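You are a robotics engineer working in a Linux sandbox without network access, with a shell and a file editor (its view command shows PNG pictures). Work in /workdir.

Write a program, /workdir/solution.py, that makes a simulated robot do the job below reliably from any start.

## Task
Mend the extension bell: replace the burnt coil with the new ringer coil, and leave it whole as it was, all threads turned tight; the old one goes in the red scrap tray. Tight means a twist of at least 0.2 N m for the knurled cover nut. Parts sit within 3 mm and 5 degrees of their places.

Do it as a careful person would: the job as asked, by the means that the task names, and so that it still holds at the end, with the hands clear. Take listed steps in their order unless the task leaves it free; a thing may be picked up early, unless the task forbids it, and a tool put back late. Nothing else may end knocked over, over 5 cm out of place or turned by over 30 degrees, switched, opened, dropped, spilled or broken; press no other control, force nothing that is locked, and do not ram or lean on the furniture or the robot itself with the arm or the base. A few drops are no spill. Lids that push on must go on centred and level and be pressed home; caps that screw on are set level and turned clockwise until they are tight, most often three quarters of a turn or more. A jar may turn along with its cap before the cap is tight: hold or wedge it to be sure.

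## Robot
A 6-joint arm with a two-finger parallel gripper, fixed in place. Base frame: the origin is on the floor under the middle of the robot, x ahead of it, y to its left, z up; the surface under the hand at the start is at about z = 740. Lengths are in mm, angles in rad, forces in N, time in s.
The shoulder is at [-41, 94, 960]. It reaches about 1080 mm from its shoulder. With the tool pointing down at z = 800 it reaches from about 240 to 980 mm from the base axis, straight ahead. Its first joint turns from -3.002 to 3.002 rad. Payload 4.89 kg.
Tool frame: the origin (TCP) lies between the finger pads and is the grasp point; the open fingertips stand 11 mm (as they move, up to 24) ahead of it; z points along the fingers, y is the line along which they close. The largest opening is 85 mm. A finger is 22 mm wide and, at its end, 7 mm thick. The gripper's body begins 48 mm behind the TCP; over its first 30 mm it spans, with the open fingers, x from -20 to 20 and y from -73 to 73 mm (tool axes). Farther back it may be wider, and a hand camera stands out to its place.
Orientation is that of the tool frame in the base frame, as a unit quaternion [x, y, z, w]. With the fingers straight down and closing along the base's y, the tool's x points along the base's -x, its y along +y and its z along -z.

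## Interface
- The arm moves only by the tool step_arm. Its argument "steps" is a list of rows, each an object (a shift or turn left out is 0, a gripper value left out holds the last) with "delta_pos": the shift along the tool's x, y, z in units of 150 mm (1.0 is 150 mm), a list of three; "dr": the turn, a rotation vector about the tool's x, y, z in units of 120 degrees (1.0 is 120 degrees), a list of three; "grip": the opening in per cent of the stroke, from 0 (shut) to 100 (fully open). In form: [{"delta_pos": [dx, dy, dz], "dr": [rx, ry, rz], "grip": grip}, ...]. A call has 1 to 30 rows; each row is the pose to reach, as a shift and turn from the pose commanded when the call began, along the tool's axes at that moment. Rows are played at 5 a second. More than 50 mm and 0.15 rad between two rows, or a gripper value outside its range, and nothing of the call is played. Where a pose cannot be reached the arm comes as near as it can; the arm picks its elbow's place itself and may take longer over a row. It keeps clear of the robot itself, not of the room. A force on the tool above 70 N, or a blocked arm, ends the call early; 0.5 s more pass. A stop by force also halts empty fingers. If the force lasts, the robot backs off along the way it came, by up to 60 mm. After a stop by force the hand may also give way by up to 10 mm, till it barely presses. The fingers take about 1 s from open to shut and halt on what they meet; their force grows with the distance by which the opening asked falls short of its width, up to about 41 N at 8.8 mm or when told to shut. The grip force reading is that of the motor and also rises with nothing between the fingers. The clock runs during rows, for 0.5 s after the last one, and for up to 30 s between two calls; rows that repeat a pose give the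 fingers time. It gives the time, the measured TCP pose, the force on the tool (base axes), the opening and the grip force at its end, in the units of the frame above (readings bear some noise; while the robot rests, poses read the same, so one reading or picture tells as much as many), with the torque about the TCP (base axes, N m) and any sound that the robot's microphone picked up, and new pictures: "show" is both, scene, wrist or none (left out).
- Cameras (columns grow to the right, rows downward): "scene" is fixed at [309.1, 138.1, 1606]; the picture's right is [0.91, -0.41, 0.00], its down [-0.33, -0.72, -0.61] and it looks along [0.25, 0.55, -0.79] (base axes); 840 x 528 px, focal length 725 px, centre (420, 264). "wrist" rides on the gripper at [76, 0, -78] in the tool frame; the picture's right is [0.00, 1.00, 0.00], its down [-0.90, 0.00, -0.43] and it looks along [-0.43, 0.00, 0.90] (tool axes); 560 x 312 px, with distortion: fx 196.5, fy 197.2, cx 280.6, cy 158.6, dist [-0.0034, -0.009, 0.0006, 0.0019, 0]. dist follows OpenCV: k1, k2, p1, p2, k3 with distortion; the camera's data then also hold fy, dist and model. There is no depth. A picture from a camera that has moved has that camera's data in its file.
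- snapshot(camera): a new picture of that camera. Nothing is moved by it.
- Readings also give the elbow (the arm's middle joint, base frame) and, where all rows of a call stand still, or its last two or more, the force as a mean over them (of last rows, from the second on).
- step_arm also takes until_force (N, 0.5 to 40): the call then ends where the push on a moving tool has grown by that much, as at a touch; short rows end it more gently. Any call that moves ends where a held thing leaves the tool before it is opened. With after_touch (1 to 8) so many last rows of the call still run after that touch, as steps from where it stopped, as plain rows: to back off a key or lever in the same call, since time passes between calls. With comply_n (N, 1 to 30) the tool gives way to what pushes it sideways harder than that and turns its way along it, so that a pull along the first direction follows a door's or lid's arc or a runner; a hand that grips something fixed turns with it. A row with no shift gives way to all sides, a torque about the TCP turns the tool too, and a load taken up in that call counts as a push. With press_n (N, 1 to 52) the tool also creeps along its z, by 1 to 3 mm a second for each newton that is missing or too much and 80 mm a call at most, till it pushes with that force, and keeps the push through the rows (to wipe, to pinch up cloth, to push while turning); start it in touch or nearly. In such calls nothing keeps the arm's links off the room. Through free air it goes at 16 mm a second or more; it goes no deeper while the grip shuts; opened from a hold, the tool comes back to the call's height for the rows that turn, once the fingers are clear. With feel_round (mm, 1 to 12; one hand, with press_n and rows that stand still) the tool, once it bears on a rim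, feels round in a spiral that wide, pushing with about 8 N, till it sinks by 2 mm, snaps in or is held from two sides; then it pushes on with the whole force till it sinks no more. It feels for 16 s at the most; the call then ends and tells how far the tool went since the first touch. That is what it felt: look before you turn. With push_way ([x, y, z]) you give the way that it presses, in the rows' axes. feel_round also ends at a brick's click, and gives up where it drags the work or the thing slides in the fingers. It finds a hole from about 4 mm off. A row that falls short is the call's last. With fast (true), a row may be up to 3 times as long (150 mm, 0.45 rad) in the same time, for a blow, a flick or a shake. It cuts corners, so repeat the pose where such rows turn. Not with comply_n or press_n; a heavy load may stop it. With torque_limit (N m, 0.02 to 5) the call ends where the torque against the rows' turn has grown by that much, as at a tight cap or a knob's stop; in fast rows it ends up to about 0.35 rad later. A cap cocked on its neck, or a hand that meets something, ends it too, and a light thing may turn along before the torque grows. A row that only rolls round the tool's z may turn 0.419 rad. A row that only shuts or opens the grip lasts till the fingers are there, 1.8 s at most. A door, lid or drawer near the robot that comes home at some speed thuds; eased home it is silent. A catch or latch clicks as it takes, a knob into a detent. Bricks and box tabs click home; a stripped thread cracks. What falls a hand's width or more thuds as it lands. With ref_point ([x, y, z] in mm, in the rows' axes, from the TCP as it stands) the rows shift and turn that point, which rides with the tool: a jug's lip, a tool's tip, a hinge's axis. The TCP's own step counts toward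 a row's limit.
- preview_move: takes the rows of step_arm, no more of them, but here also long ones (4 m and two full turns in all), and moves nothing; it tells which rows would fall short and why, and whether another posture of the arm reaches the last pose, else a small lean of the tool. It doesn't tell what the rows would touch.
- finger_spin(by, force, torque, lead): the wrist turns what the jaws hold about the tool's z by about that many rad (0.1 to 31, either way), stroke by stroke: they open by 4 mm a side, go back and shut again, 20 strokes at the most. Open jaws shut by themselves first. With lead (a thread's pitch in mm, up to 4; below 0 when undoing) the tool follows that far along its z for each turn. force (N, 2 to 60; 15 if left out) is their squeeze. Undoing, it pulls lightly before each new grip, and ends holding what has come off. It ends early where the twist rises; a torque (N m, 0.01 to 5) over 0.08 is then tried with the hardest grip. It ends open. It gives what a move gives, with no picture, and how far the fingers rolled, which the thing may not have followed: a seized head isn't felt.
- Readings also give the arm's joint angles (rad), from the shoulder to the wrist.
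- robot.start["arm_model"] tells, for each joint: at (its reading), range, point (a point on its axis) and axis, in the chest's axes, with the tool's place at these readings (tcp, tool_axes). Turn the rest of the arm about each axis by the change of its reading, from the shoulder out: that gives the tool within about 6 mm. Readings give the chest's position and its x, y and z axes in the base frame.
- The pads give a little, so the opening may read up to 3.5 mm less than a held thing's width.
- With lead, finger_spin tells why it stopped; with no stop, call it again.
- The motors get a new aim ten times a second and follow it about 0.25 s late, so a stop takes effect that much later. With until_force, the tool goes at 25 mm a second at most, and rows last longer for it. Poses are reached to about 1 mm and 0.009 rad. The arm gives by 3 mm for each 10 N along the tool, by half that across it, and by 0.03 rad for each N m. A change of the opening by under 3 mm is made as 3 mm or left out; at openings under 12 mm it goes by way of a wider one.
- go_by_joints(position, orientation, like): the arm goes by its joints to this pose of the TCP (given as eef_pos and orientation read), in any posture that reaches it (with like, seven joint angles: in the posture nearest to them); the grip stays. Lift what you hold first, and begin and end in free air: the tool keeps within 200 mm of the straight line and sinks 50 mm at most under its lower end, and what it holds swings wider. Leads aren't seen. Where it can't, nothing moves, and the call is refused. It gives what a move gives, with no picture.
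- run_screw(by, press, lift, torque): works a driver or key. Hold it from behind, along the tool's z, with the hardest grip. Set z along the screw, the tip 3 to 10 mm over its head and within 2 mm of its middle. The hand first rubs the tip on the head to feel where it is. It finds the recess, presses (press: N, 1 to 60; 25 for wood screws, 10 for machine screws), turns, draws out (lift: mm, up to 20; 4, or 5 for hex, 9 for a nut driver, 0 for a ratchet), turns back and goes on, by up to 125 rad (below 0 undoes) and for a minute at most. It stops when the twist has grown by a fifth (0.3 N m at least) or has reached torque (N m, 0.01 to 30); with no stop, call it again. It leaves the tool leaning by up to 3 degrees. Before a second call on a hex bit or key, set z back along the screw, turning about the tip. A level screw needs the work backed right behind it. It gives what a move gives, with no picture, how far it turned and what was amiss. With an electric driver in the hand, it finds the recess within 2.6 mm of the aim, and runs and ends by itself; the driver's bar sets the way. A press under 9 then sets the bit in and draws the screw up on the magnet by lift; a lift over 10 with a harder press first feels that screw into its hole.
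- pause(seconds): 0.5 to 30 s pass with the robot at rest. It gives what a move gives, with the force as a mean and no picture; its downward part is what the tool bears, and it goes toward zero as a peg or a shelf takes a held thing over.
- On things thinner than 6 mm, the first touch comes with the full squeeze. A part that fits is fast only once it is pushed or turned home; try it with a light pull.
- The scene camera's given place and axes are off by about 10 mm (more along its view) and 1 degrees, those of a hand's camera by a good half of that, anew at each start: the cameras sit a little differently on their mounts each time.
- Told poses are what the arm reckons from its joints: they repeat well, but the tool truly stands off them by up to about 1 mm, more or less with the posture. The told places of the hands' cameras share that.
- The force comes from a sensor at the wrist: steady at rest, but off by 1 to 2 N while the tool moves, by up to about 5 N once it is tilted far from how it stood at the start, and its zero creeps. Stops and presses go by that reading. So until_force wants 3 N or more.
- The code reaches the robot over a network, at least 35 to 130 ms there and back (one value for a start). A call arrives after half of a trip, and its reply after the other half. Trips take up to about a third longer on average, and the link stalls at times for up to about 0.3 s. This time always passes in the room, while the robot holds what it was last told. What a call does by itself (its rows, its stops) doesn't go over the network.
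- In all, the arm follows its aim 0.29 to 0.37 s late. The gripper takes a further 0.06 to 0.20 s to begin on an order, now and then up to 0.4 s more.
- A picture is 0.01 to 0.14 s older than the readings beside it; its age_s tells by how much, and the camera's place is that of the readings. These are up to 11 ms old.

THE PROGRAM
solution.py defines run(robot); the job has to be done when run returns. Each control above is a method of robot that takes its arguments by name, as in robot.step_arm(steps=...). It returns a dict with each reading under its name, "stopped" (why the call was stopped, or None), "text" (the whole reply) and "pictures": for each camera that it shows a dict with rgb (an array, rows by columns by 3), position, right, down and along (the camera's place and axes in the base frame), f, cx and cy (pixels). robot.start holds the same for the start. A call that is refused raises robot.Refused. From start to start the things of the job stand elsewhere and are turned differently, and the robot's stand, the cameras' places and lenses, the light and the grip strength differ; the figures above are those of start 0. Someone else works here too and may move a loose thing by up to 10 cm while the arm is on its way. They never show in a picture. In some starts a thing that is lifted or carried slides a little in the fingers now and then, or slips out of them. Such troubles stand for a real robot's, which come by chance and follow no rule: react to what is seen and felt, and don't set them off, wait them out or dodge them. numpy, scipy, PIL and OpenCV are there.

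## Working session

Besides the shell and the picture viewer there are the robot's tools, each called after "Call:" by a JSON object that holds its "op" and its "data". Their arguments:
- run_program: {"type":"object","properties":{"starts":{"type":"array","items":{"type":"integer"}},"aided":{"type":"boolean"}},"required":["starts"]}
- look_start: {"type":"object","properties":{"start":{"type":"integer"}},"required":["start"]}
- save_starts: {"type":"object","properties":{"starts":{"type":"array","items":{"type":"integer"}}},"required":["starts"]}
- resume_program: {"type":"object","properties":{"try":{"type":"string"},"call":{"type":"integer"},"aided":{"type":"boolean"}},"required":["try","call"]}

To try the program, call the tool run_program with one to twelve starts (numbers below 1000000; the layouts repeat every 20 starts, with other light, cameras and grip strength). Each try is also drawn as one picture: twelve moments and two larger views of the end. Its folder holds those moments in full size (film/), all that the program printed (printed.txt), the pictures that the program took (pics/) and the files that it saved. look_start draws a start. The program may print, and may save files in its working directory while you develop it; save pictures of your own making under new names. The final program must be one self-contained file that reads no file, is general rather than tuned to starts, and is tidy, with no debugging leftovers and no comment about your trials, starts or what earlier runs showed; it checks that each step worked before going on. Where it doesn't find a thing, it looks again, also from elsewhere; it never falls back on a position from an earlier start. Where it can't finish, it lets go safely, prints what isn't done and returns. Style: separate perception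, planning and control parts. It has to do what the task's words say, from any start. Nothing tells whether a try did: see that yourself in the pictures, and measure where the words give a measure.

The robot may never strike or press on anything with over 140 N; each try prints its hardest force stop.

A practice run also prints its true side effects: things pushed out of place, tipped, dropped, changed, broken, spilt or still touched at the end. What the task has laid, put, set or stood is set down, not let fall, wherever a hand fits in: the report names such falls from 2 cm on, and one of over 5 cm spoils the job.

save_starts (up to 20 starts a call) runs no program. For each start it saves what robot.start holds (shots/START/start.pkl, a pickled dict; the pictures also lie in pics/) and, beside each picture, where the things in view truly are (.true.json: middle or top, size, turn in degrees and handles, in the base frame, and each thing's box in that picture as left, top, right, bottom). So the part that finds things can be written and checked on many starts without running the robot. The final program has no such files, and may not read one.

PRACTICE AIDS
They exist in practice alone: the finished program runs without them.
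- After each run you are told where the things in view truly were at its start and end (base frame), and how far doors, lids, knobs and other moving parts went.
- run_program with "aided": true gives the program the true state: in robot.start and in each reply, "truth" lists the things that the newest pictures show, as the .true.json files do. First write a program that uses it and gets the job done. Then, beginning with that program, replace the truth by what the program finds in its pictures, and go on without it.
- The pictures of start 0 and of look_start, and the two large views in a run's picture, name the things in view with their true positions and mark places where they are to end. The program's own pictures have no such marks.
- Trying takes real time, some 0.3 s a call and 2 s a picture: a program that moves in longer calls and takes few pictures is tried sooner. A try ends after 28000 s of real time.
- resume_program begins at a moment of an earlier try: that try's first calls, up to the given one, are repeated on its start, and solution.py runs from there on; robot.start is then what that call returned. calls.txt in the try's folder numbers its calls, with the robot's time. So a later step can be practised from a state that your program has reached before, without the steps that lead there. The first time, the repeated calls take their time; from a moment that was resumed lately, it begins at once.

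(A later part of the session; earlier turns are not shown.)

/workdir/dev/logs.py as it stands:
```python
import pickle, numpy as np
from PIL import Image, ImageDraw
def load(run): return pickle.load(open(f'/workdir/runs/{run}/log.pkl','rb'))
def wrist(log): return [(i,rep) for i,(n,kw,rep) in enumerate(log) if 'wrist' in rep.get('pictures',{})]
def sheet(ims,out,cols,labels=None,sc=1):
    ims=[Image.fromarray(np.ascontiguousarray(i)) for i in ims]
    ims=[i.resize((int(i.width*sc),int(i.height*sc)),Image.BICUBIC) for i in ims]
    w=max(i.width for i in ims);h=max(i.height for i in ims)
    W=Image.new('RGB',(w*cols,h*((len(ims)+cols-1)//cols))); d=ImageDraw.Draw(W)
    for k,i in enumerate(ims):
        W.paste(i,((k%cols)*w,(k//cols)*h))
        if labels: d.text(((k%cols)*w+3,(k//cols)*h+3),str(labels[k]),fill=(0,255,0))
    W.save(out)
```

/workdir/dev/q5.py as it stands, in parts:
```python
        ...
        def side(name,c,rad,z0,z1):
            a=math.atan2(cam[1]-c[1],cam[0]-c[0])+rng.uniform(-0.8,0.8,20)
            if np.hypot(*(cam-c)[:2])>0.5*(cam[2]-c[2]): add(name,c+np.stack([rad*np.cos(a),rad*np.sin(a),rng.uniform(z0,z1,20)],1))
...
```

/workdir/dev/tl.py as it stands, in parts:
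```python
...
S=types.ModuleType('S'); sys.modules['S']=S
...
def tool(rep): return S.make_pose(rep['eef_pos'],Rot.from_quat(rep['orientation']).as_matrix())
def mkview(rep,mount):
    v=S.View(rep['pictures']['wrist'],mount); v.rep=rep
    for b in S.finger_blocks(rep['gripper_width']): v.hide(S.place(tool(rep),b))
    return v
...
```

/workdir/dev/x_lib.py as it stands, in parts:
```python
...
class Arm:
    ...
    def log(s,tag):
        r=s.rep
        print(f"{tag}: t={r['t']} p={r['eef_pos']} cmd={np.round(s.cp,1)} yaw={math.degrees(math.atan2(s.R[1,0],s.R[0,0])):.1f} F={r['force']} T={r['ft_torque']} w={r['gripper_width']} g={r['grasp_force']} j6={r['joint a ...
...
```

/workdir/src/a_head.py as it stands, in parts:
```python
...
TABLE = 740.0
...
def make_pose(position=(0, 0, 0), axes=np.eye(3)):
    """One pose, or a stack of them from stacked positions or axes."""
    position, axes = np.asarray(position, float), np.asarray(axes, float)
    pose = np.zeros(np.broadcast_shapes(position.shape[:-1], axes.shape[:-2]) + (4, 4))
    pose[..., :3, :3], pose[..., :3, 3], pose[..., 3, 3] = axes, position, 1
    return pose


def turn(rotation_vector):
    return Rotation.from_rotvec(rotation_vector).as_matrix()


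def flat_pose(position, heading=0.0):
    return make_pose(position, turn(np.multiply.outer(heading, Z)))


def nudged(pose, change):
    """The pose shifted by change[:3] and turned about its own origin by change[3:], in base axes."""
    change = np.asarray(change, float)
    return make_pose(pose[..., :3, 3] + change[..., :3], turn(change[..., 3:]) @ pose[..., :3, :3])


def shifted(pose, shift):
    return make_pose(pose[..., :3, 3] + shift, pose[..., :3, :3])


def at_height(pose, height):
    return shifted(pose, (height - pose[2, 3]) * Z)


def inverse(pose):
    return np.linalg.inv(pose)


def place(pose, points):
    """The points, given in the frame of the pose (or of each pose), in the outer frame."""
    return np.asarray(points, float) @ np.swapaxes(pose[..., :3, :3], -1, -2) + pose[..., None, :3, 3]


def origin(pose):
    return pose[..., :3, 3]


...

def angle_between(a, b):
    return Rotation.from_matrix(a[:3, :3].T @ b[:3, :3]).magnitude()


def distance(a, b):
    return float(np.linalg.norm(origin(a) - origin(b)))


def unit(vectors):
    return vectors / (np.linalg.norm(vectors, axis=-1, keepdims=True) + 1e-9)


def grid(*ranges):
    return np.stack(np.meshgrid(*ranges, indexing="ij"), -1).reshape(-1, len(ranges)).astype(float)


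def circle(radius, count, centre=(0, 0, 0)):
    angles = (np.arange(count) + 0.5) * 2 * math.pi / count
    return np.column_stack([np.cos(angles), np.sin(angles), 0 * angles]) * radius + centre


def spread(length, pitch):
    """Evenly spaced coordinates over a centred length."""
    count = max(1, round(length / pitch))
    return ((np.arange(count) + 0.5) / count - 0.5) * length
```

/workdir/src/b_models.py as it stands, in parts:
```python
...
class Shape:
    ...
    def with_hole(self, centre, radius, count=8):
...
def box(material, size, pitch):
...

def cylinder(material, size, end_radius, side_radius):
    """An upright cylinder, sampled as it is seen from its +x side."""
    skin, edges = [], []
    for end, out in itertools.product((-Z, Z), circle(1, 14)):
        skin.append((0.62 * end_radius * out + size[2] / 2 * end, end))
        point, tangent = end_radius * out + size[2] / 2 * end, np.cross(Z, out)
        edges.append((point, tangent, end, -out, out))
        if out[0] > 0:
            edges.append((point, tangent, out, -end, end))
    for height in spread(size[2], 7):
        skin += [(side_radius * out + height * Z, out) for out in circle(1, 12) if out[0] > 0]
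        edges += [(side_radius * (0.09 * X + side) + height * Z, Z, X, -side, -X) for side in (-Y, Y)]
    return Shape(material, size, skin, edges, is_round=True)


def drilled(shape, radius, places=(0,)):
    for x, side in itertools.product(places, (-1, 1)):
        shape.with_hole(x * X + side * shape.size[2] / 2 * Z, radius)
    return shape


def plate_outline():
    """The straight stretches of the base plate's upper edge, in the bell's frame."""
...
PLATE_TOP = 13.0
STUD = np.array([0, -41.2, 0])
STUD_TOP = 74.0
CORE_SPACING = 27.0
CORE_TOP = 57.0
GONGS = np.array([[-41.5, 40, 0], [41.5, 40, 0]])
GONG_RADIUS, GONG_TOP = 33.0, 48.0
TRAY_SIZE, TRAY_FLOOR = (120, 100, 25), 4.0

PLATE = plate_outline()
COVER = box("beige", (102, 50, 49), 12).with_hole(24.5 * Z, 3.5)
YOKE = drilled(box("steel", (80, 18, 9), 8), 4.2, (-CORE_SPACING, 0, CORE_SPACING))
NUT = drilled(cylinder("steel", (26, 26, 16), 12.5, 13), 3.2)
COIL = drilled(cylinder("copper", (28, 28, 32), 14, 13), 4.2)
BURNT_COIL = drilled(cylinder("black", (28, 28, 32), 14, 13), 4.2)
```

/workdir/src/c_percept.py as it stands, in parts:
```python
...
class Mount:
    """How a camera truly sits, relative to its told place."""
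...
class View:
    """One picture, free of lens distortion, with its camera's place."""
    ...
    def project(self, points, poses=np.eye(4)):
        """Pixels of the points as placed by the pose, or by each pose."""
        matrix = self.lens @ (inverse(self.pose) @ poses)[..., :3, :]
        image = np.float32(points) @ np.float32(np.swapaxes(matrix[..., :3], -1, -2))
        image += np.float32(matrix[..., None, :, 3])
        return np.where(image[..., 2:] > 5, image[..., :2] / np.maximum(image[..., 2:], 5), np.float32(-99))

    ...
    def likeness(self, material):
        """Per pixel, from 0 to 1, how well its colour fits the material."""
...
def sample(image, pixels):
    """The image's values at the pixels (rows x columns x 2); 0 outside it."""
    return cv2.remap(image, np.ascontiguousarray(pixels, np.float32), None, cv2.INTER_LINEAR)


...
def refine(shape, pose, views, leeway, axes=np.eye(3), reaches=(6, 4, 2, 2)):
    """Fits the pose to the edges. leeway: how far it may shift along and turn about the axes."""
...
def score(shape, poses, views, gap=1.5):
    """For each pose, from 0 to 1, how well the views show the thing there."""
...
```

View /workdir/pics/v.png

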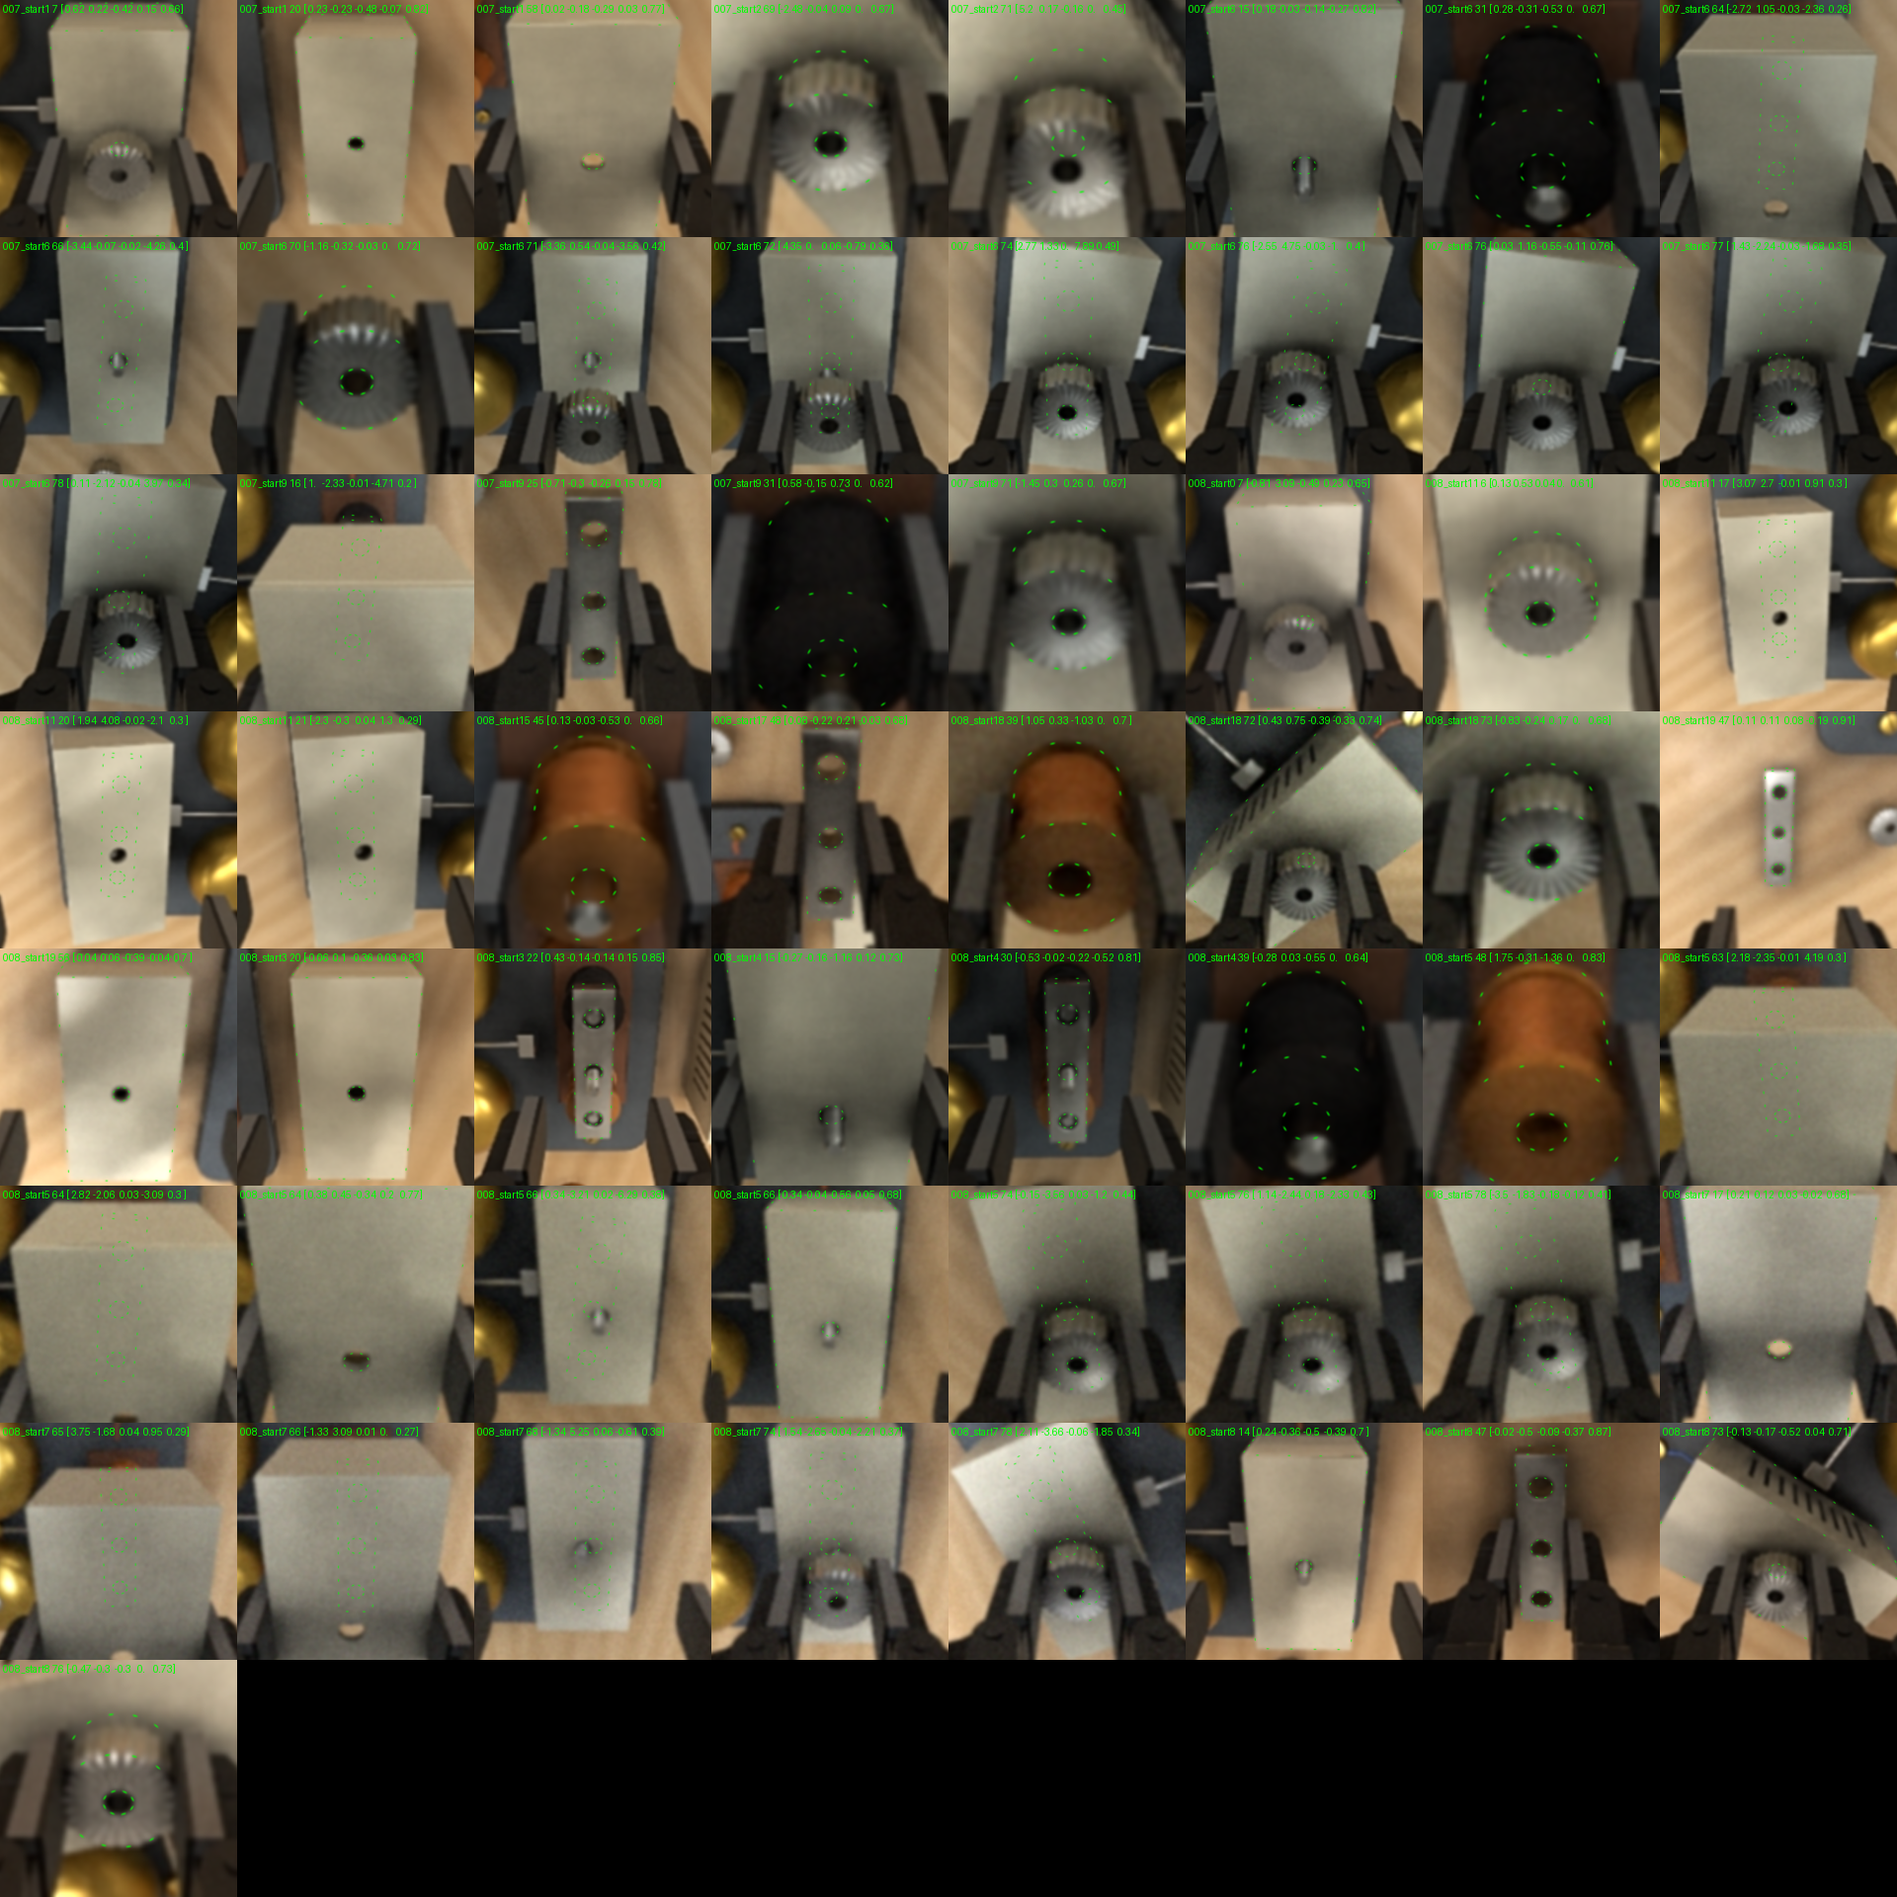

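```bash
cd /workdir/dev; cat > t3.py <<'E'
from tl import *
L=load('008_start5'); aim=tool(L[0][2])
for i,(n,kw,rep) in enumerate(L[1:135],1):
    if n!='step_arm': continue
    r=kw['steps'][-1]; aim=aim@S.make_pose(np.array(r.get('delta_pos',[0,0,0]))*150,S.turn(np.array(r.get('dr',[0,0,0]))*2*math.pi/3))
    T=tool(rep)
    if i<14 or i>40 and i<100: print(i,len(kw['steps']),T[:3,3],T[:3,3]-aim[:3,3],Rot.from_matrix(T[:3,:3]@aim[:3,:3].T).as_rotvec()*1000,rep['force'],rep['gripper_width'],(rep['stopped'] or '')[:30])
    if rep['stopped']: aim=T
for p in sorted(glob.glob('/workdir/runs/00[678]*/log.pkl')):
    r=os.path.basename(os.path.dirname(p)); last={}
    for i,rep in wrist(load(r)):
        T=tool(rep); cur={}
        if rep['grasp_force']>10 and rep['gripper_width']>5:
            for t in rep['truth']:
                if 'centre' not in t: continue
                rel=(S.inverse(T)@np.r_[t['centre'],1])[:3]
                if np.hypot(*rel[:2])<12 and rel[2]<40 and abs(t['size'][1]-rep['gripper_width'])<2:
                    cur[t['name']]=(rel,t['tilt'])
                    o=last.get(t['name'])
                    if o and (np.abs(o[0]-rel).max()>1.6 or t['tilt']-o[1]>2): print(r,i,t['name'],o,rel,t['tilt'],rep['eef_pos'])
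        last=cur
E
python3 t3.py
```

```text
1 11 [657.1 481.1 976.8] [ 0.1  0.1 -0.2] [-2. -0.  0.] [-0.2, 0.5, 0.6] 85.2 
2 2 [656.9 481.2 976.8] [-0.1  0.2 -0.2] [0.   0.   2.39] [-0.5, 0.3, 0.5] 85.2 
3 2 [639.5 492.2 960.1] [-0.03  0.28  0.1 ] [-1.89 -0.64 -0.15] [0.1, -0.4, 1.4] 85.2 
4 3 [640.1 492.3 880.6] [0.57 0.38 0.6 ] [ 0.    0.   -2.04] [0.7, 0.0, 0.9] 85.2 
5 4 [640.1 492.3 880.5] [0.57 0.38 0.5 ] [-2.53 -1.27 -3.11] [-0.5, 0.5, 0.9] 85.2 
6 2 [640.1 492.3 880.7] [0.57 0.38 0.7 ] [-2.53 -1.26 -0.43] [-0.9, 0.4, 0.6] 85.2 
7 7 [639.9 491.7 879.7] [ 0.37 -0.22 -0.3 ] [1.12 1.66 3.39] [0.2, 0.2, 0.3] 85.2 
8 2 [640.  491.6 910. ] [ 0.47 -0.32  0.  ] [1.12 1.66 2.16] [-0.2, -0.1, -0.5] 85.2 
9 2 [640.1 491.8 870.2] [ 0.57 -0.12  0.2 ] [1.12 1.66 2.16] [-0.6, -0.2, 1.1] 85.2 
10 3 [640.1 491.8 870.3] [ 0.57 -0.12  0.3 ] [ 2.72 -0.78 -2.35] [0.0, 0.1, 1.3] 85.2 
11 2 [623.1 502.9 844.8] [ 0.1 -0.1 -0.2] [ 1.75  0.97 -1.79] [0.8, 0.0, 1.3] 40.8 
12 6 [623.3 503.2 827.9] [0.3 0.2 0.4] [ 1.75  0.97 -1.79] [0.2, -0.1, 0.8] 40.8 
13 9 [623.4 503.1 827.9] [0.4 0.1 0.4] [-4.47  0.19 -0.55] [-0.1, -0.5, 1.1] 40.8 
41 5 [622.8 502.8 850.7] [-0.2 -0.2 -0.1] [-3.97 -0.51  2.93] [-0.4, 0.3, -0.3] 25.2 
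42 6 [622.6 502.8 850.8] [-0.4 -0.2  0. ] [0.   0.   2.89] [-0.2, 1.4, -0.3] 25.2 
43 4 [558.9 383.2 850.8] [-0.1   0.15  0.  ] [ 0.    0.   -1.79] [-0.1, -0.6, 0.3] 25.2 
44 2 [559.3 383.1 774.9] [ 0.3   0.05 -0.1 ] [ 0.    0.   -1.79] [-0.4, -0.2, -0.3] 25.2 
45 9 [559.2 382.8 765.8] [ 0.2  -0.25  8.8 ] [ 0.    0.   -1.79] [-0.3, -0.3, 0.3] 25.2 stopped in row 7: the force on
46 1 [559.2 382.8 765.9] [0.  0.  0.1] [0. 0. 0.] [-0.7, -0.3, 0.8] 41.2 
47 3 [559.1 382.9 809.8] [ 0.1  -0.15 -0.2 ] [0. 0. 0.] [-0.4, 0.4, -0.2] 41.2 
48 2 [559.3 382.9 869.8] [ 0.3  -0.15 -0.2 ] [ 0.97 -1.75 -0.  ] [-0.3, 0.0, 0.1] 41.2 
49 5 [622.9 503.  869.7] [-0.1  0.  -0.3] [0. 0. 0.] [-0.4, 0.2, 0.3] 72.0 
50 1 [622.9 503.2 870.4] [-0.1  0.2  0.4] [ 0.97 -1.75 -1.79] [-0.7, -0.4, 0.7] 72.0 
51 2 [622.9 503.2 841.6] [-0.1  0.2  0.1] [ 0.    0.   -1.79] [-0.4, 0.4, 1.1] 72.0 
52 5 [622.7 503.1 801.1] [-0.3  0.1 -0.4] [ 0.    0.   -1.79] [-0.1, -0.4, 0.5] 72.0 
53 1 [622.7 503.2 801.4] [-0.3  0.2 -0.1] [ 0.97 -1.75 -1.79] [-0.6, 0.4, 0.8] 49.9 
54 9 [623.  503.2 872. ] [0.  0.2 0. ] [ 0.97 -1.75 -1.79] [-0.3, -0.3, -0.3] 49.9 
55 3 [544.8 550.6 871.6] [-0.94  0.07 -0.4 ] [ 0.97 -1.75 -1.79] [0.0, 0.6, -0.1] 49.9 
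56 2 [545.  550.9 798.9] [-0.74  0.37 -0.1 ] [ 0.97 -1.75 -1.79] [0.0, 0.5, 0.1] 49.9 
57 9 [545.  550.9 788.7] [-0.74  0.37  7.7 ] [ 0.97 -1.75 -1.79] [0.0, -0.2, 1.2] 49.9 stopped in row 8: the force on
58 1 [545.1 551.  788.7] [0.1 0.1 0. ] [0. 0. 0.] [0.3, -0.6, 1.2] 68.0 
59 3 [545.9 550.6 833.8] [ 0.16  0.07 -0.2 ] [0. 0. 0.] [-0.5, 0.4, -0.5] 68.0 
60 1 [545.8 550.1 869.6] [ 0.06 -0.43 -0.4 ] [0. 0. 0.] [-0.2, 0.6, 0.9] 68.0 
61 4 [624.2 503.  869.7] [ 1.2  0.  -0.3] [0.78 2.72 0.  ] [0.0, -0.2, 0.0] 37.9 
62 1 [624.2 503.  869.8] [ 1.2  0.  -0.2] [ 0.97 -1.75 -1.79] [-0.1, 0.1, 0.5] 37.9 
63 2 [624.2 503.3 853.5] [1.2 0.3 0. ] [ 0.97 -1.75 -1.79] [0.0, 0.9, 0.6] 37.9 
64 5 [623.7 502.4 813.1] [ 0.7 -0.6 -0.4] [ 0.97 -1.75 -1.79] [-0.2, -0.4, 0.9] 37.9 
65 1 [623.9 503.5 813.4] [ 0.9  0.5 -0.1] [1.75 0.97 5.4 ] [-1.8, 1.7, 0.9] 18.0 
66 5 [623.8 503.5 847.5] [ 0.8  0.5 -0.5] [ 2.72 -0.78  7.15] [-0.2, 0.1, -0.3] 18.0 
67 4 [497.9 415.2 847.9] [ 0.91 -0.7  -0.1 ] [ 2.72 -0.78  7.15] [-0.5, 0.7, -0.3] 18.0 
68 2 [497.7 415.6 775.7] [ 0.71 -0.3   0.2 ] [ 2.72 -0.78  7.15] [-0.4, 0.1, -0.1] 18.0 
69 9 [497.6 415.4 765.3] [ 0.61 -0.5   7.8 ] [ 2.72 -0.78  7.15] [-1.0, -0.4, 1.2] 18.0 stopped in row 8: the force on
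70 1 [497.5 415.4 765.3] [-0.1  0.   0. ] [0. 0. 0.] [-0.8, 0.4, 0.9] 35.5 
71 3 [497.6 416.  810.8] [0.61 0.1  0.3 ] [0. 0. 0.] [-0.2, -0.8, 0.2] 35.5 
72 2 [497.8 416.5 870.3] [0.81 0.6  0.3 ] [0. 0. 0.] [-0.4, 0.7, 0.3] 35.5 
73 5 [609.4 480.3 869.5] [ 1.4  0.3 -0.5] [-9.14  4.05  0.  ] [-1.1, -0.6, 0.6] 44.4 
74 1 [609.3 480.3 869.6] [ 1.3  0.3 -0.4] [-6.41  3.31 -1.79] [-1.4, -0.8, 0.4] 44.4 
75 2 [609.  480.2 831.3] [ 1.   0.2 -0.7] [-6.41  3.31 -1.79] [0.0, -0.1, 0.4] 44.4 
76 5 [608.8 480.  791.2] [ 0.8  0.  -0.8] [-6.41  3.31 -1.79] [-0.3, -0.3, 1.2] 44.4 
77 1 [608.7 480.1 791.4] [ 0.7  0.1 -0.6] [-6.41  3.31 -1.79] [-0.3, 0.0, 1.1] 28.3 
78 7 [608.6 480.3 844.6] [ 0.6  0.3 -0.4] [-6.41  3.31 -1.79] [-0.6, -0.5, -0.9] 28.3 
79 7 [685.2 234.9 845.2] [ 0.2 -0.1  0.2] [-3.69  2.53 -1.79] [-0.9, -0.3, 0.1] 28.3 
80 2 [685.  234.3 790.5] [ 0.  -0.7  0.5] [-6.41  3.31 -1.79] [-0.5, -0.4, 0.2] 28.3 
81 9 [685.3 234.4 779.4] [ 0.3 -0.6  7.4] [-6.41  3.31 -1.79] [0.2, -0.2, 1.0] 28.3 stopped in row 8: the force on
82 1 [685.3 234.4 779.4] [0. 0. 0.] [0. 0. 0.] [0.1, -0.2, 1.3] 44.4 
83 3 [684.5 234.8 825.3] [-0.5 -0.2  0.3] [0. 0. 0.] [-0.1, -0.4, 0.1] 44.4 
84 2 [684.4 234.8 870. ] [-0.6 -0.2  0. ] [ 2.72 -0.78 -0.  ] [-0.1, 0.5, 0.2] 44.4 
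85 12 [655.9 662.5 870.5] [-0.1  0.5  0.5] [0. 0. 0.] [-0.5, -0.3, 0.1] 51.1 
86 1 [656.1 662.2 870.8] [0.1 0.2 0.8] [ 3.69 -2.53 -1.79] [0.2, -0.1, 0.6] 51.1 
87 3 [656.2 662.  816.2] [0.2 0.  0.2] [ 2.72 -0.78 -1.79] [-0.8, -0.8, 0.9] 51.1 
88 5 [656.2 662.1 776.9] [0.2 0.1 0.9] [ 3.69 -2.53 -1.79] [-0.6, -0.5, 0.4] 51.1 
89 1 [656.2 662.1 777. ] [0.2 0.1 1. ] [ 3.69 -2.53 -1.79] [-0.9, -0.4, 0.1] 0.0 
90 3 [656.3 662.1 880.7] [0.1 0.  0.7] [ 0.19 -4.47 -1.79] [-0.4, -0.8, 0.2] 80.4 
91 4 [656.9 661.8 880.2] [ 0.7 -0.3  0.2] [-0.    0.   -4.66] [-0.1, -0.3, 0.0] 85.2 
92 4 [588.2 713.5 871. ] [0.2 0.5 1. ] [-0.19 -1.99  1.29] [0.1, -0.1, -0.1] 85.2 
93 4 [588.3 713.4 870.9] [0.3 0.4 0.9] [-2.82 -0.25 -3.05] [-0.3, -0.4, 0.5] 85.2 
94 2 [588.4 713.4 871. ] [0.4 0.4 1. ] [-0.    0.   -1.52] [-0.1, -0.2, 0.4] 85.2 
95 7 [588.3 713.4 871.1] [0.3 0.4 1.1] [ 1.75  0.97 -1.56] [-0.3, 0.5, 0.7] 85.2 
96 1 [588.3 713.4 871.1] [0.3 0.4 1.1] [-0.    0.   -5.06] [-0.4, -0.2, 0.7] 85.2 
97 2 [588.3 713.5 871.1] [0.3 0.5 1.1] [-0.    0.   -5.06] [-0.2, -0.3, 0.8] 51.1 
98 1 [588.3 713.5 871.1] [0.3 0.5 1.1] [-0.    0.   -3.54] [-0.5, -0.2, 0.8] 51.1 
99 3 [588.6 713.2 816.6] [0.6 0.2 0.6] [-0.    0.   -3.54] [-0.1, -0.2, 0.7] 51.1 
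007_start6 147 knurled cover nut (array([-0.92,  0.1 , 18.4 ]), 0) [ 0.25 -0.01 16.6 ] 0 [482.9, 511.8, 831.6]
007_start9 135 knurled cover nut (array([-1.13, -0.06, 17.08]), 0) [ 1.57 -0.12 15.51] 0 [547.2, 623.5, 830.5]
007_start9 159 knurled cover nut (array([ 1.31, -0.03, 16.01]), 0) [-0.35  0.71 16.51] 0 [547.4, 624.2, 826.5]
008_start0 44 knurled cover nut (array([ 0.11, -0.28, 18.3 ]), 0) [ 0.54 -0.05 16.19] 5 [592.1, 748.2, 826.2]
008_start11 68 coil cover (array([ 0.13, -1.9 , 33.5 ]), 7) [ 0.1   3.34 38.5 ] 7 [270.7, -443.5, 872.5]
008_start18 90 ringer coil (array([-0.78, -0.16, 21.6 ]), 0) [-0.49 -0.62 23.2 ] 0 [617.2, -77.3, 862.2]
008_start18 132 knurled cover nut (array([-0.25, -0.85, 17.7 ]), 0) [-0.08  0.87 17.3 ] 0 [599.1, -56.1, 833.3]
008_start5 147 knurled cover nut (array([-0.77, -0.01, 17.9 ]), 0) [ 0.12 -0.08 16.2 ] 0 [622.0, 502.9, 831.2]
008_start8 130 knurled cover nut (array([-0.7 , -0.89, 17.1 ]), 0) [-0.8   0.73 17.5 ] 0 [423.0, -661.2, 832.5]
```

```bash
cd /workdir/src; python3 - <<'E'
s=open('a_head.py').read()
s=s.replace('''def turn(rotation_vector):
    return Rotation.from_rotvec(rotation_vector).as_matrix()
''','''def turn(rotation_vector):
    vectors = np.asarray(rotation_vector, float)
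    return Rotation.from_rotvec(vectors.reshape(-1, 3)).as_matrix().reshape(vectors.shape + (3,))


def swing(start, end):
    """The least turn that takes one unit vector to another."""
    axis = np.cross(start, end)
    return turn(unit(axis) * math.atan2(np.linalg.norm(axis), start @ end))


def wrapped(angle):
    return (angle + math.pi) % (2 * math.pi) - math.pi


def pointing_down(heading):
    """Axes of the tool with its fingers down and its x axis along the heading."""
    return turn(heading * Z) @ np.diag([1.0, -1.0, -1.0])
''')
s=s.replace('''def at_height(pose, height):
    return shifted(pose, (height - pose[2, 3]) * Z)


''','')
s=s.replace('''def angle_between(a, b):
    return Rotation.from_matrix(a[:3, :3].T @ b[:3, :3]).magnitude()
''','''def tilt_of(pose):
    """Angle between the pose's z axis and the upward direction."""
    return math.acos(np.clip(pose[2, 2], -1, 1))


def difference(start, end):
    """The change with which nudged takes one pose to the other."""
    rotation = Rotation.from_matrix(end[:3, :3] @ start[:3, :3].T)
    return np.concatenate([origin(end) - origin(start), rotation.as_rotvec()])
''')
open('a_head.py','w').write(s)

s=open('b_models.py').read()
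s=s.replace('''def cylinder(material, size, end_radius, side_radius):
    """An upright cylinder, sampled as it is seen from its +x side."""
    skin, edges = [], []
''','''def cylinder(material, size, side_radius, chamfer=0.0):
    """An upright cylinder, sampled as it is seen from its +x side."""
    skin, edges, end_radius = [], [], size[0] / 2
''')
s=s.replace("point, tangent = end_radius * out + size[2] / 2 * end, np.cross(Z, out)","point, tangent = end_radius * out + (size[2] / 2 - chamfer) * end, np.cross(Z, out)")
s=s[:s.index('PLATE = plate_outline()')]
s=s.replace('''GONG_RADIUS, GONG_TOP = 33.0, 48.0
TRAY_SIZE, TRAY_FLOOR = (120, 100, 25), 4.0
''','''TRAY_FLOOR = 4.0
''')
s+='''PLATE = plate_outline()
TRAY = box("red", (120, 100, 25), 20)
COVER = box("beige", (102, 50, 49), 12).with_hole(24.5 * Z, 3.5)
YOKE = drilled(box("steel", (80, 18, 9), 8), 4.1, (-CORE_SPACING, 0, CORE_SPACING))
NUT = drilled(cylinder("steel", (25.8, 25.8, 16), 13, chamfer=1.5), 3.2)
COIL = drilled(cylinder("copper", (28.4, 28.4, 32), 13), 4.2)
BURNT_COIL = drilled(cylinder("black", (28.4, 28.4, 32), 13), 4.2)

# Points of the bell that show a material from nearly anywhere above.
BELL_PATTERN = {
    "plate": np.vstack([grid((-83, 83), spread(70, 12) - 25, (PLATE_TOP,)),
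                        grid(spread(150, 15), (-74,), (PLATE_TOP,)),
                        grid((-68, -55, 55, 68), (-5,), (PLATE_TOP,))]),
    "brass": np.vstack([circle(20, 10, gong + 38 * Z) for gong in GONGS]),
    "wood": np.vstack([grid((-112, 112), spread(150, 25), (0,)), grid(spread(170, 25), (-104, 108), (0,))]),
}

# The fixed parts of the bell as points whose hull is filled up to their height.
BELL_BLOCKS = [
    grid((-90, 90), (-80, 80), (PLATE_TOP,)),
    grid((-80, 80), (-63, -20), (16,)),
    grid((-7, 7), (-7, 45), (36,)),
    circle(3.5, 8, STUD + STUD_TOP * Z),
    *[circle(3.5, 8, STUD + side * CORE_SPACING * X + CORE_TOP * Z) for side in (-1, 1)],
    *[circle(radius, 16, gong + top * Z) for gong in GONGS for radius, top in ((33, 32), (27, 41), (17, 49))],
]


@dataclass(eq=False)
class Part:
    """A loose part of the bell, and what is known of its whereabouts."""
    name: str
    shape: Shape
    seat: np.ndarray        # its middle when fitted, in the bell's frame
    entry: float            # how far above its seat it is clear of what it fits on
    bite: float             # how far below its top the fingertips reach
    pose: np.ndarray = None  # None while it is fitted
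    lost: bool = False


'''
open('b_models.py','w').write(s)

s=open('c_percept.py').read()
s+='''def bell_score(poses, views):
    """For each pose, from 0 to 1, how well the views show the bell's colours there."""
    result = 1.0
    for material, points in BELL_PATTERN.items():
        shown, seen = 0, 0
        for view in views:
            pixels = view.project(points, poses)
            clear = sample(view.clear, pixels)
            shown, seen = shown + (clear * sample(view.likeness(material), pixels)).sum(1), seen + clear.sum(1)
        result = result * shown / np.maximum(seen, 0.5 * len(points))
    return result ** (1 / 3)


def in_batches(mark, poses, *arguments):
    return np.concatenate([mark(poses[i:i + 2000], *arguments) for i in range(0, len(poses), 2000)])


def climb(mark, seeds, leeway, axes=np.eye(3), keep=8, rounds=7):
    """Improves the best seeds by random trials. mark(poses, gap) rates poses, more sharply for a
    smaller gap. Returns the surviving poses and their marks, the best first."""
    random = np.random.default_rng(0)
    order = np.argsort(-in_batches(mark, seeds, 3.0))
    cells = [tuple(cell) for cell in np.round(origin(seeds[order[:40 * keep]]) / 15)]
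    crowding = np.array([cells[:i].count(cell) for i, cell in enumerate(cells)])
    poses = seeds[order[np.flatnonzero(crowding < 8)[:keep]]]
    for step, gap in enumerate(np.linspace(3, 1.5, rounds)):
        changes = random.normal(size=(len(poses), 24, 6)) * leeway * 0.7 ** step
        changes[:, 0] = 0
        trials = nudged(poses[:, None], changes @ np.kron(np.eye(2), axes.T))
        marks = in_batches(mark, trials.reshape(-1, 4, 4), gap).reshape(len(poses), -1)
        order = np.argsort(-marks.max(1))[:max(4, int(0.7 * len(poses)))]
        poses, marks = trials[order, marks.argmax(1)[order]], marks.max(1)[order]
    return poses, marks


def showing(views, material, points):
    """For each point, the share of the views that show the material at or near it."""
    shown, seen = 0, 0
    for view in views:
        pixels = view.project(points)
        columns, rows = np.round(pixels).astype(int).clip(0, np.array(view.clear.shape[::-1]) - 1).T
        clear = view.clear[rows, columns]
        shown = shown + clear * cv2.dilate(cv2.blur(view.likeness(material), (3, 3)), np.ones((7, 7)))[rows, columns]
        seen = seen + clear
    return shown / np.maximum(seen, 1)


def square_about(centre, reach, pitch, height=TABLE):
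    return grid(spread(2 * reach, pitch) + centre[0], spread(2 * reach, pitch) + centre[1], (height,))


def seek_bell(views, centre, reach):
    """The likeliest poses of the bell near the centre, and their marks."""
    points = square_about(centre, reach, 10)
    points = points[np.argsort(-showing(views, "plate", points + PLATE_TOP * Z))[:1500]]
    seeds = flat_pose(points[:, None], np.arange(0, 2 * math.pi, math.pi / 12)).reshape(-1, 4, 4)
    return climb(lambda poses, _: bell_score(poses, views), seeds, np.array([8, 8, 0, 0, 0, 0.12]), keep=30)


def same_spin(shape, pose, like):
    """A round thing's spin cannot be seen, so it keeps that of the other pose."""
    if not shape.is_round:
        return pose
    return make_pose(origin(pose), swing(like[:3, 2], pose[:3, 2]) @ like[:3, :3])


def locate(shape, guess, views, leeway, axes=np.eye(3)):
    """The thing's pose within about the leeway of the guess, and its score."""
    leeway = np.array(leeway, float)
    changes = np.random.default_rng(0).uniform(-1.5, 1.5, (300, 6)) * leeway
    seeds = np.concatenate([guess[None], nudged(guess, changes @ np.kron(np.eye(2), axes.T))])
    wide = np.where(leeway > (1, 1, 1, 0.03, 0.03, 0.03), 1, 0)
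    seeds = nudged(guess, (np.array([difference(guess, seed) for seed in seeds]) @ np.kron(np.eye(2), axes) * wide)
                   @ np.kron(np.eye(2), axes.T))
    poses, _ = climb(lambda trials, gap: score(shape, trials, views, gap), seeds, 0.4 * leeway * wide, axes, 4, 5)
    pose = same_spin(shape, refine(shape, poses[0], views, leeway, axes, (3, 2, 2)), guess)
    return pose, float(score(shape, pose[None], views)[0])


def resting_axes(shape):
    """Orientations in which the thing can rest on a level top, and the height of its middle in each."""
    upright, on_side, on_end = np.eye(3), turn(math.pi / 2 * X), turn(math.pi / 2 * Y)
    if shape.is_round:
        ways = [(upright, 2, 1), (on_side, 1, 8)]
    else:
        ways = [(upright, 2, 18), (on_side, 1, 18)] + [(on_end, 0, 9)] * (shape is COVER)
    return [(turn(k * math.pi / count * Z) @ axes, shape.size[up] / 2) for axes, up, count in ways for k in range(count)]


def seek(shape, views, supports, is_allowed):
    """Searches for a thing lying anyhow on one of the support points. Returns its pose and score."""
    seeds = []
    for height, ways in itertools.groupby(resting_axes(shape), key=lambda way: way[1]):
        shown = showing(views, shape.material, supports + 2 * height * Z)
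        likely = supports[np.argsort(-shown)[:min(900, max(50, np.sum(shown > 0.4)))]]
        seeds += [make_pose(likely + height * Z, axes) for axes, _ in ways]
    seeds = np.concatenate(seeds)

    def mark(poses, gap):
        return score(shape, poses, views, gap) * is_allowed(origin(poses))

    leeway = np.array([4, 4, 4, 0.16, 0.16, 0.12])
    poses, _ = climb(mark, seeds, leeway, keep=70, rounds=9)
    poses = np.array([refine(shape, pose, views, leeway, reaches=(3, 2)) for pose in poses[:3]])
    marks = mark(poses, 1.5)
    return poses[marks.argmax()], float(marks.max())


def cover_face(pose, normal, views):
    """How striped and how dark a long face of the cover looks: each from -1 to 1, 0 if unseen."""
    across = np.cross(normal, X)
    points = np.array([24.5 * normal + u * X + v * across for v in (-8, 0, 8) for u in spread(56, 2)])
    striped, dark, weights = 0.0, 0.0, 0.15
    for view in views:
        weight = unit(origin(view.pose) - place(pose, [24.5 * normal])[0]) @ pose[:3, :3] @ normal - 0.15
        pixels = view.project(points, pose).reshape(3, -1, 2)
        if weight > 0 and sample(view.clear, pixels).mean() > 0.95:
            light = sample(view.colour, pixels)[..., 2]
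            ripple = np.abs(light - ndimage.uniform_filter1d(light, 4, axis=1)).mean()
            striped += weight * np.clip(ripple / 0.05 - 1, -1, 1)
            dark += weight * np.clip((-0.55 - np.percentile(light, 75)) / 0.2, -1, 1)
            weights += weight
    return np.array([striped, dark]) / weights


def right_way_up(shape, pose, views):
    """Settles what the outline leaves open: which of the thing's like faces is its top."""
    if shape is not COVER:
        return pose if pose[2, 2] >= 0 else pose @ make_pose(axes=turn(math.pi * X))
    (striped, dark) = np.array([cover_face(pose, turn(k * math.pi / 2 * X) @ Z, views) for k in range(4)]).T

    def evidence(top):
        bottom, sides = (top + 2) % 4, [(top + 1) % 4, (top + 3) % 4]
        return striped[sides].sum() - striped[top] - striped[bottom] + 2 * dark[bottom] - dark.sum()

    return pose @ make_pose(axes=turn(max(range(4), key=evidence) * math.pi / 2 * X))


'''
s=s.replace('''    changes = np.random.default_rng(0).uniform(-1.5, 1.5, (300, 6)) * leeway
    seeds = np.concatenate([guess[None], nudged(guess, changes @ np.kron(np.eye(2), axes.T))])
    wide = np.where(leeway > (1, 1, 1, 0.03, 0.03, 0.03), 1, 0)
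    seeds = nudged(guess, (np.array([difference(guess, seed) for seed in seeds]) @ np.kron(np.eye(2), axes) * wide)
                   @ np.kron(np.eye(2), axes.T))
    poses, _ = climb(lambda trials, gap: score(shape, trials, views, gap), seeds, 0.4 * leeway * wide, axes, 4, 5)
''','''    wide = leeway * (leeway > (1, 1, 1, 0.03, 0.03, 0.03))
    changes = np.random.default_rng(0).uniform(-1.5, 1.5, (300, 6)) * wide
    changes[0] = 0
    seeds = nudged(guess, changes @ np.kron(np.eye(2), axes.T))
    poses, _ = climb(lambda trials, gap: score(shape, trials, views, gap), seeds, 0.4 * wide, axes, 4, 5)
''')
open('c_percept.py','w').write(s)
E
cd ../dev; cat > t4.py <<'E'
from tl import *
import json
for s in range(20):
    st=pickle.load(open(f'/workdir/shots/{s}/start.pkl','rb')); st.setdefault('truth',None)
    T=[t for f in glob.glob(f'/workdir/shots/{s}/pics/*.true.json') for t in json.load(open(f))['things'] if t['name']=='bell base'][0]
    B=S.flat_pose([*T['centre'][:2],740],math.radians(T['yaw'])); o=[]
    for v in (S.View(st['pictures']['scene'],S.Mount()),mkview(st,S.Mount())):
        t0=time.time(); P,m=S.seek_bell([v],(500,0),1000); d=S.difference(B,P[0])
        far=[mm for p,mm in zip(P,m) if S.distance(p,B)>60]
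        o.append(f'{d[[0,1,5]]} m={m[0]:.2f} other={max(far,default=0):.2f} {time.time()-t0:.1f}s'.ljust(60))
    print(s,*o)
E
python3 t4.py
```

```text
0 [11.2   5.63 -0.01] m=0.85 other=0.00 0.2s                   [ -18.25 -975.77   -0.4 ] m=0.24 other=0.24 0.2s            
1 [0.72 1.98 0.02] m=0.99 other=0.00 0.2s                      [ 1.45 -2.2  -0.01] m=0.84 other=0.00 0.2s                  
2 [17.18  1.32  0.07] m=0.81 other=0.00 0.2s                   [-0.34 -3.3  -0.01] m=0.93 other=0.00 0.2s                  
3 [16.23 22.4  -0.04] m=0.85 other=0.00 0.2s                   [ 2.58  4.13 -0.06] m=0.77 other=0.00 0.2s                  
4 [12.2  -0.87  0.09] m=0.95 other=0.00 0.2s                   [-9.16  5.99 -0.09] m=0.73 other=0.00 0.2s                  
5 [-4.43 42.33  0.03] m=0.88 other=0.00 0.2s                   [ 9.58 -1.25 -0.03] m=0.77 other=0.00 0.2s                  
6 [-5.42 23.28  0.  ] m=0.67 other=0.00 0.2s                   [-8.48 -1.73  0.01] m=0.80 other=0.00 0.2s                  
7 [ 15.83 -23.23   0.04] m=0.97 other=0.00 0.2s                [-3.84 -0.48 -0.06] m=0.78 other=0.00 0.2s                  
8 [-27.21  -3.41  -0.05] m=0.82 other=0.00 0.2s                [ 0.69 12.82  0.02] m=0.77 other=0.00 0.2s                  
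9 [ 9.62 -4.92 -0.01] m=0.99 other=0.00 0.3s                   [ 4.27 -1.01 -0.03] m=0.78 other=0.00 0.2s                  
10 [ 6.8   7.46 -0.05] m=0.86 other=0.00 0.2s                   [-10.59  -3.69  -0.04] m=0.86 other=0.00 0.2s               
11 [ 0.77 19.93  0.05] m=0.94 other=0.46 0.2s                   [ 1.43 -9.17  0.01] m=1.00 other=0.00 0.2s                  
12 [ 2.57  9.23 -0.01] m=0.83 other=0.00 0.2s                   [-4.37  1.93 -0.01] m=0.80 other=0.00 0.2s                  
13 [26.41 -4.37 -0.05] m=0.96 other=0.00 0.2s                   [-10.1  -2.3  -0. ] m=0.76 other=0.00 0.2s                  
14 [ -9.17 -41.77   0.  ] m=0.77 other=0.00 0.2s                [ 21.86 -16.64  -0.08] m=0.66 other=0.00 0.2s               
15 [28.12  2.45  0.04] m=0.89 other=0.00 0.2s                   [ 2.21 -0.76  0.  ] m=0.92 other=0.00 0.2s                  
16 [ 0.33 17.2   0.03] m=0.81 other=0.00 0.3s                   [-0.94  3.75 -0.  ] m=0.83 other=0.00 0.2s                  
17 [-1.04  8.4   0.06] m=1.00 other=0.00 0.2s                   [-6.31 -0.59 -0.01] m=0.80 other=0.00 0.2s                  
18 [-31.9   21.66   0.02] m=0.88 other=0.00 0.2s                [ 6.03  4.88 -0.11] m=0.79 other=0.54 0.2s                  
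19 [-12.47  28.39  -0.01] m=0.96 other=0.00 0.2s                [2.02 9.7  0.04] m=0.87 other=0.00 0.2s                     
```

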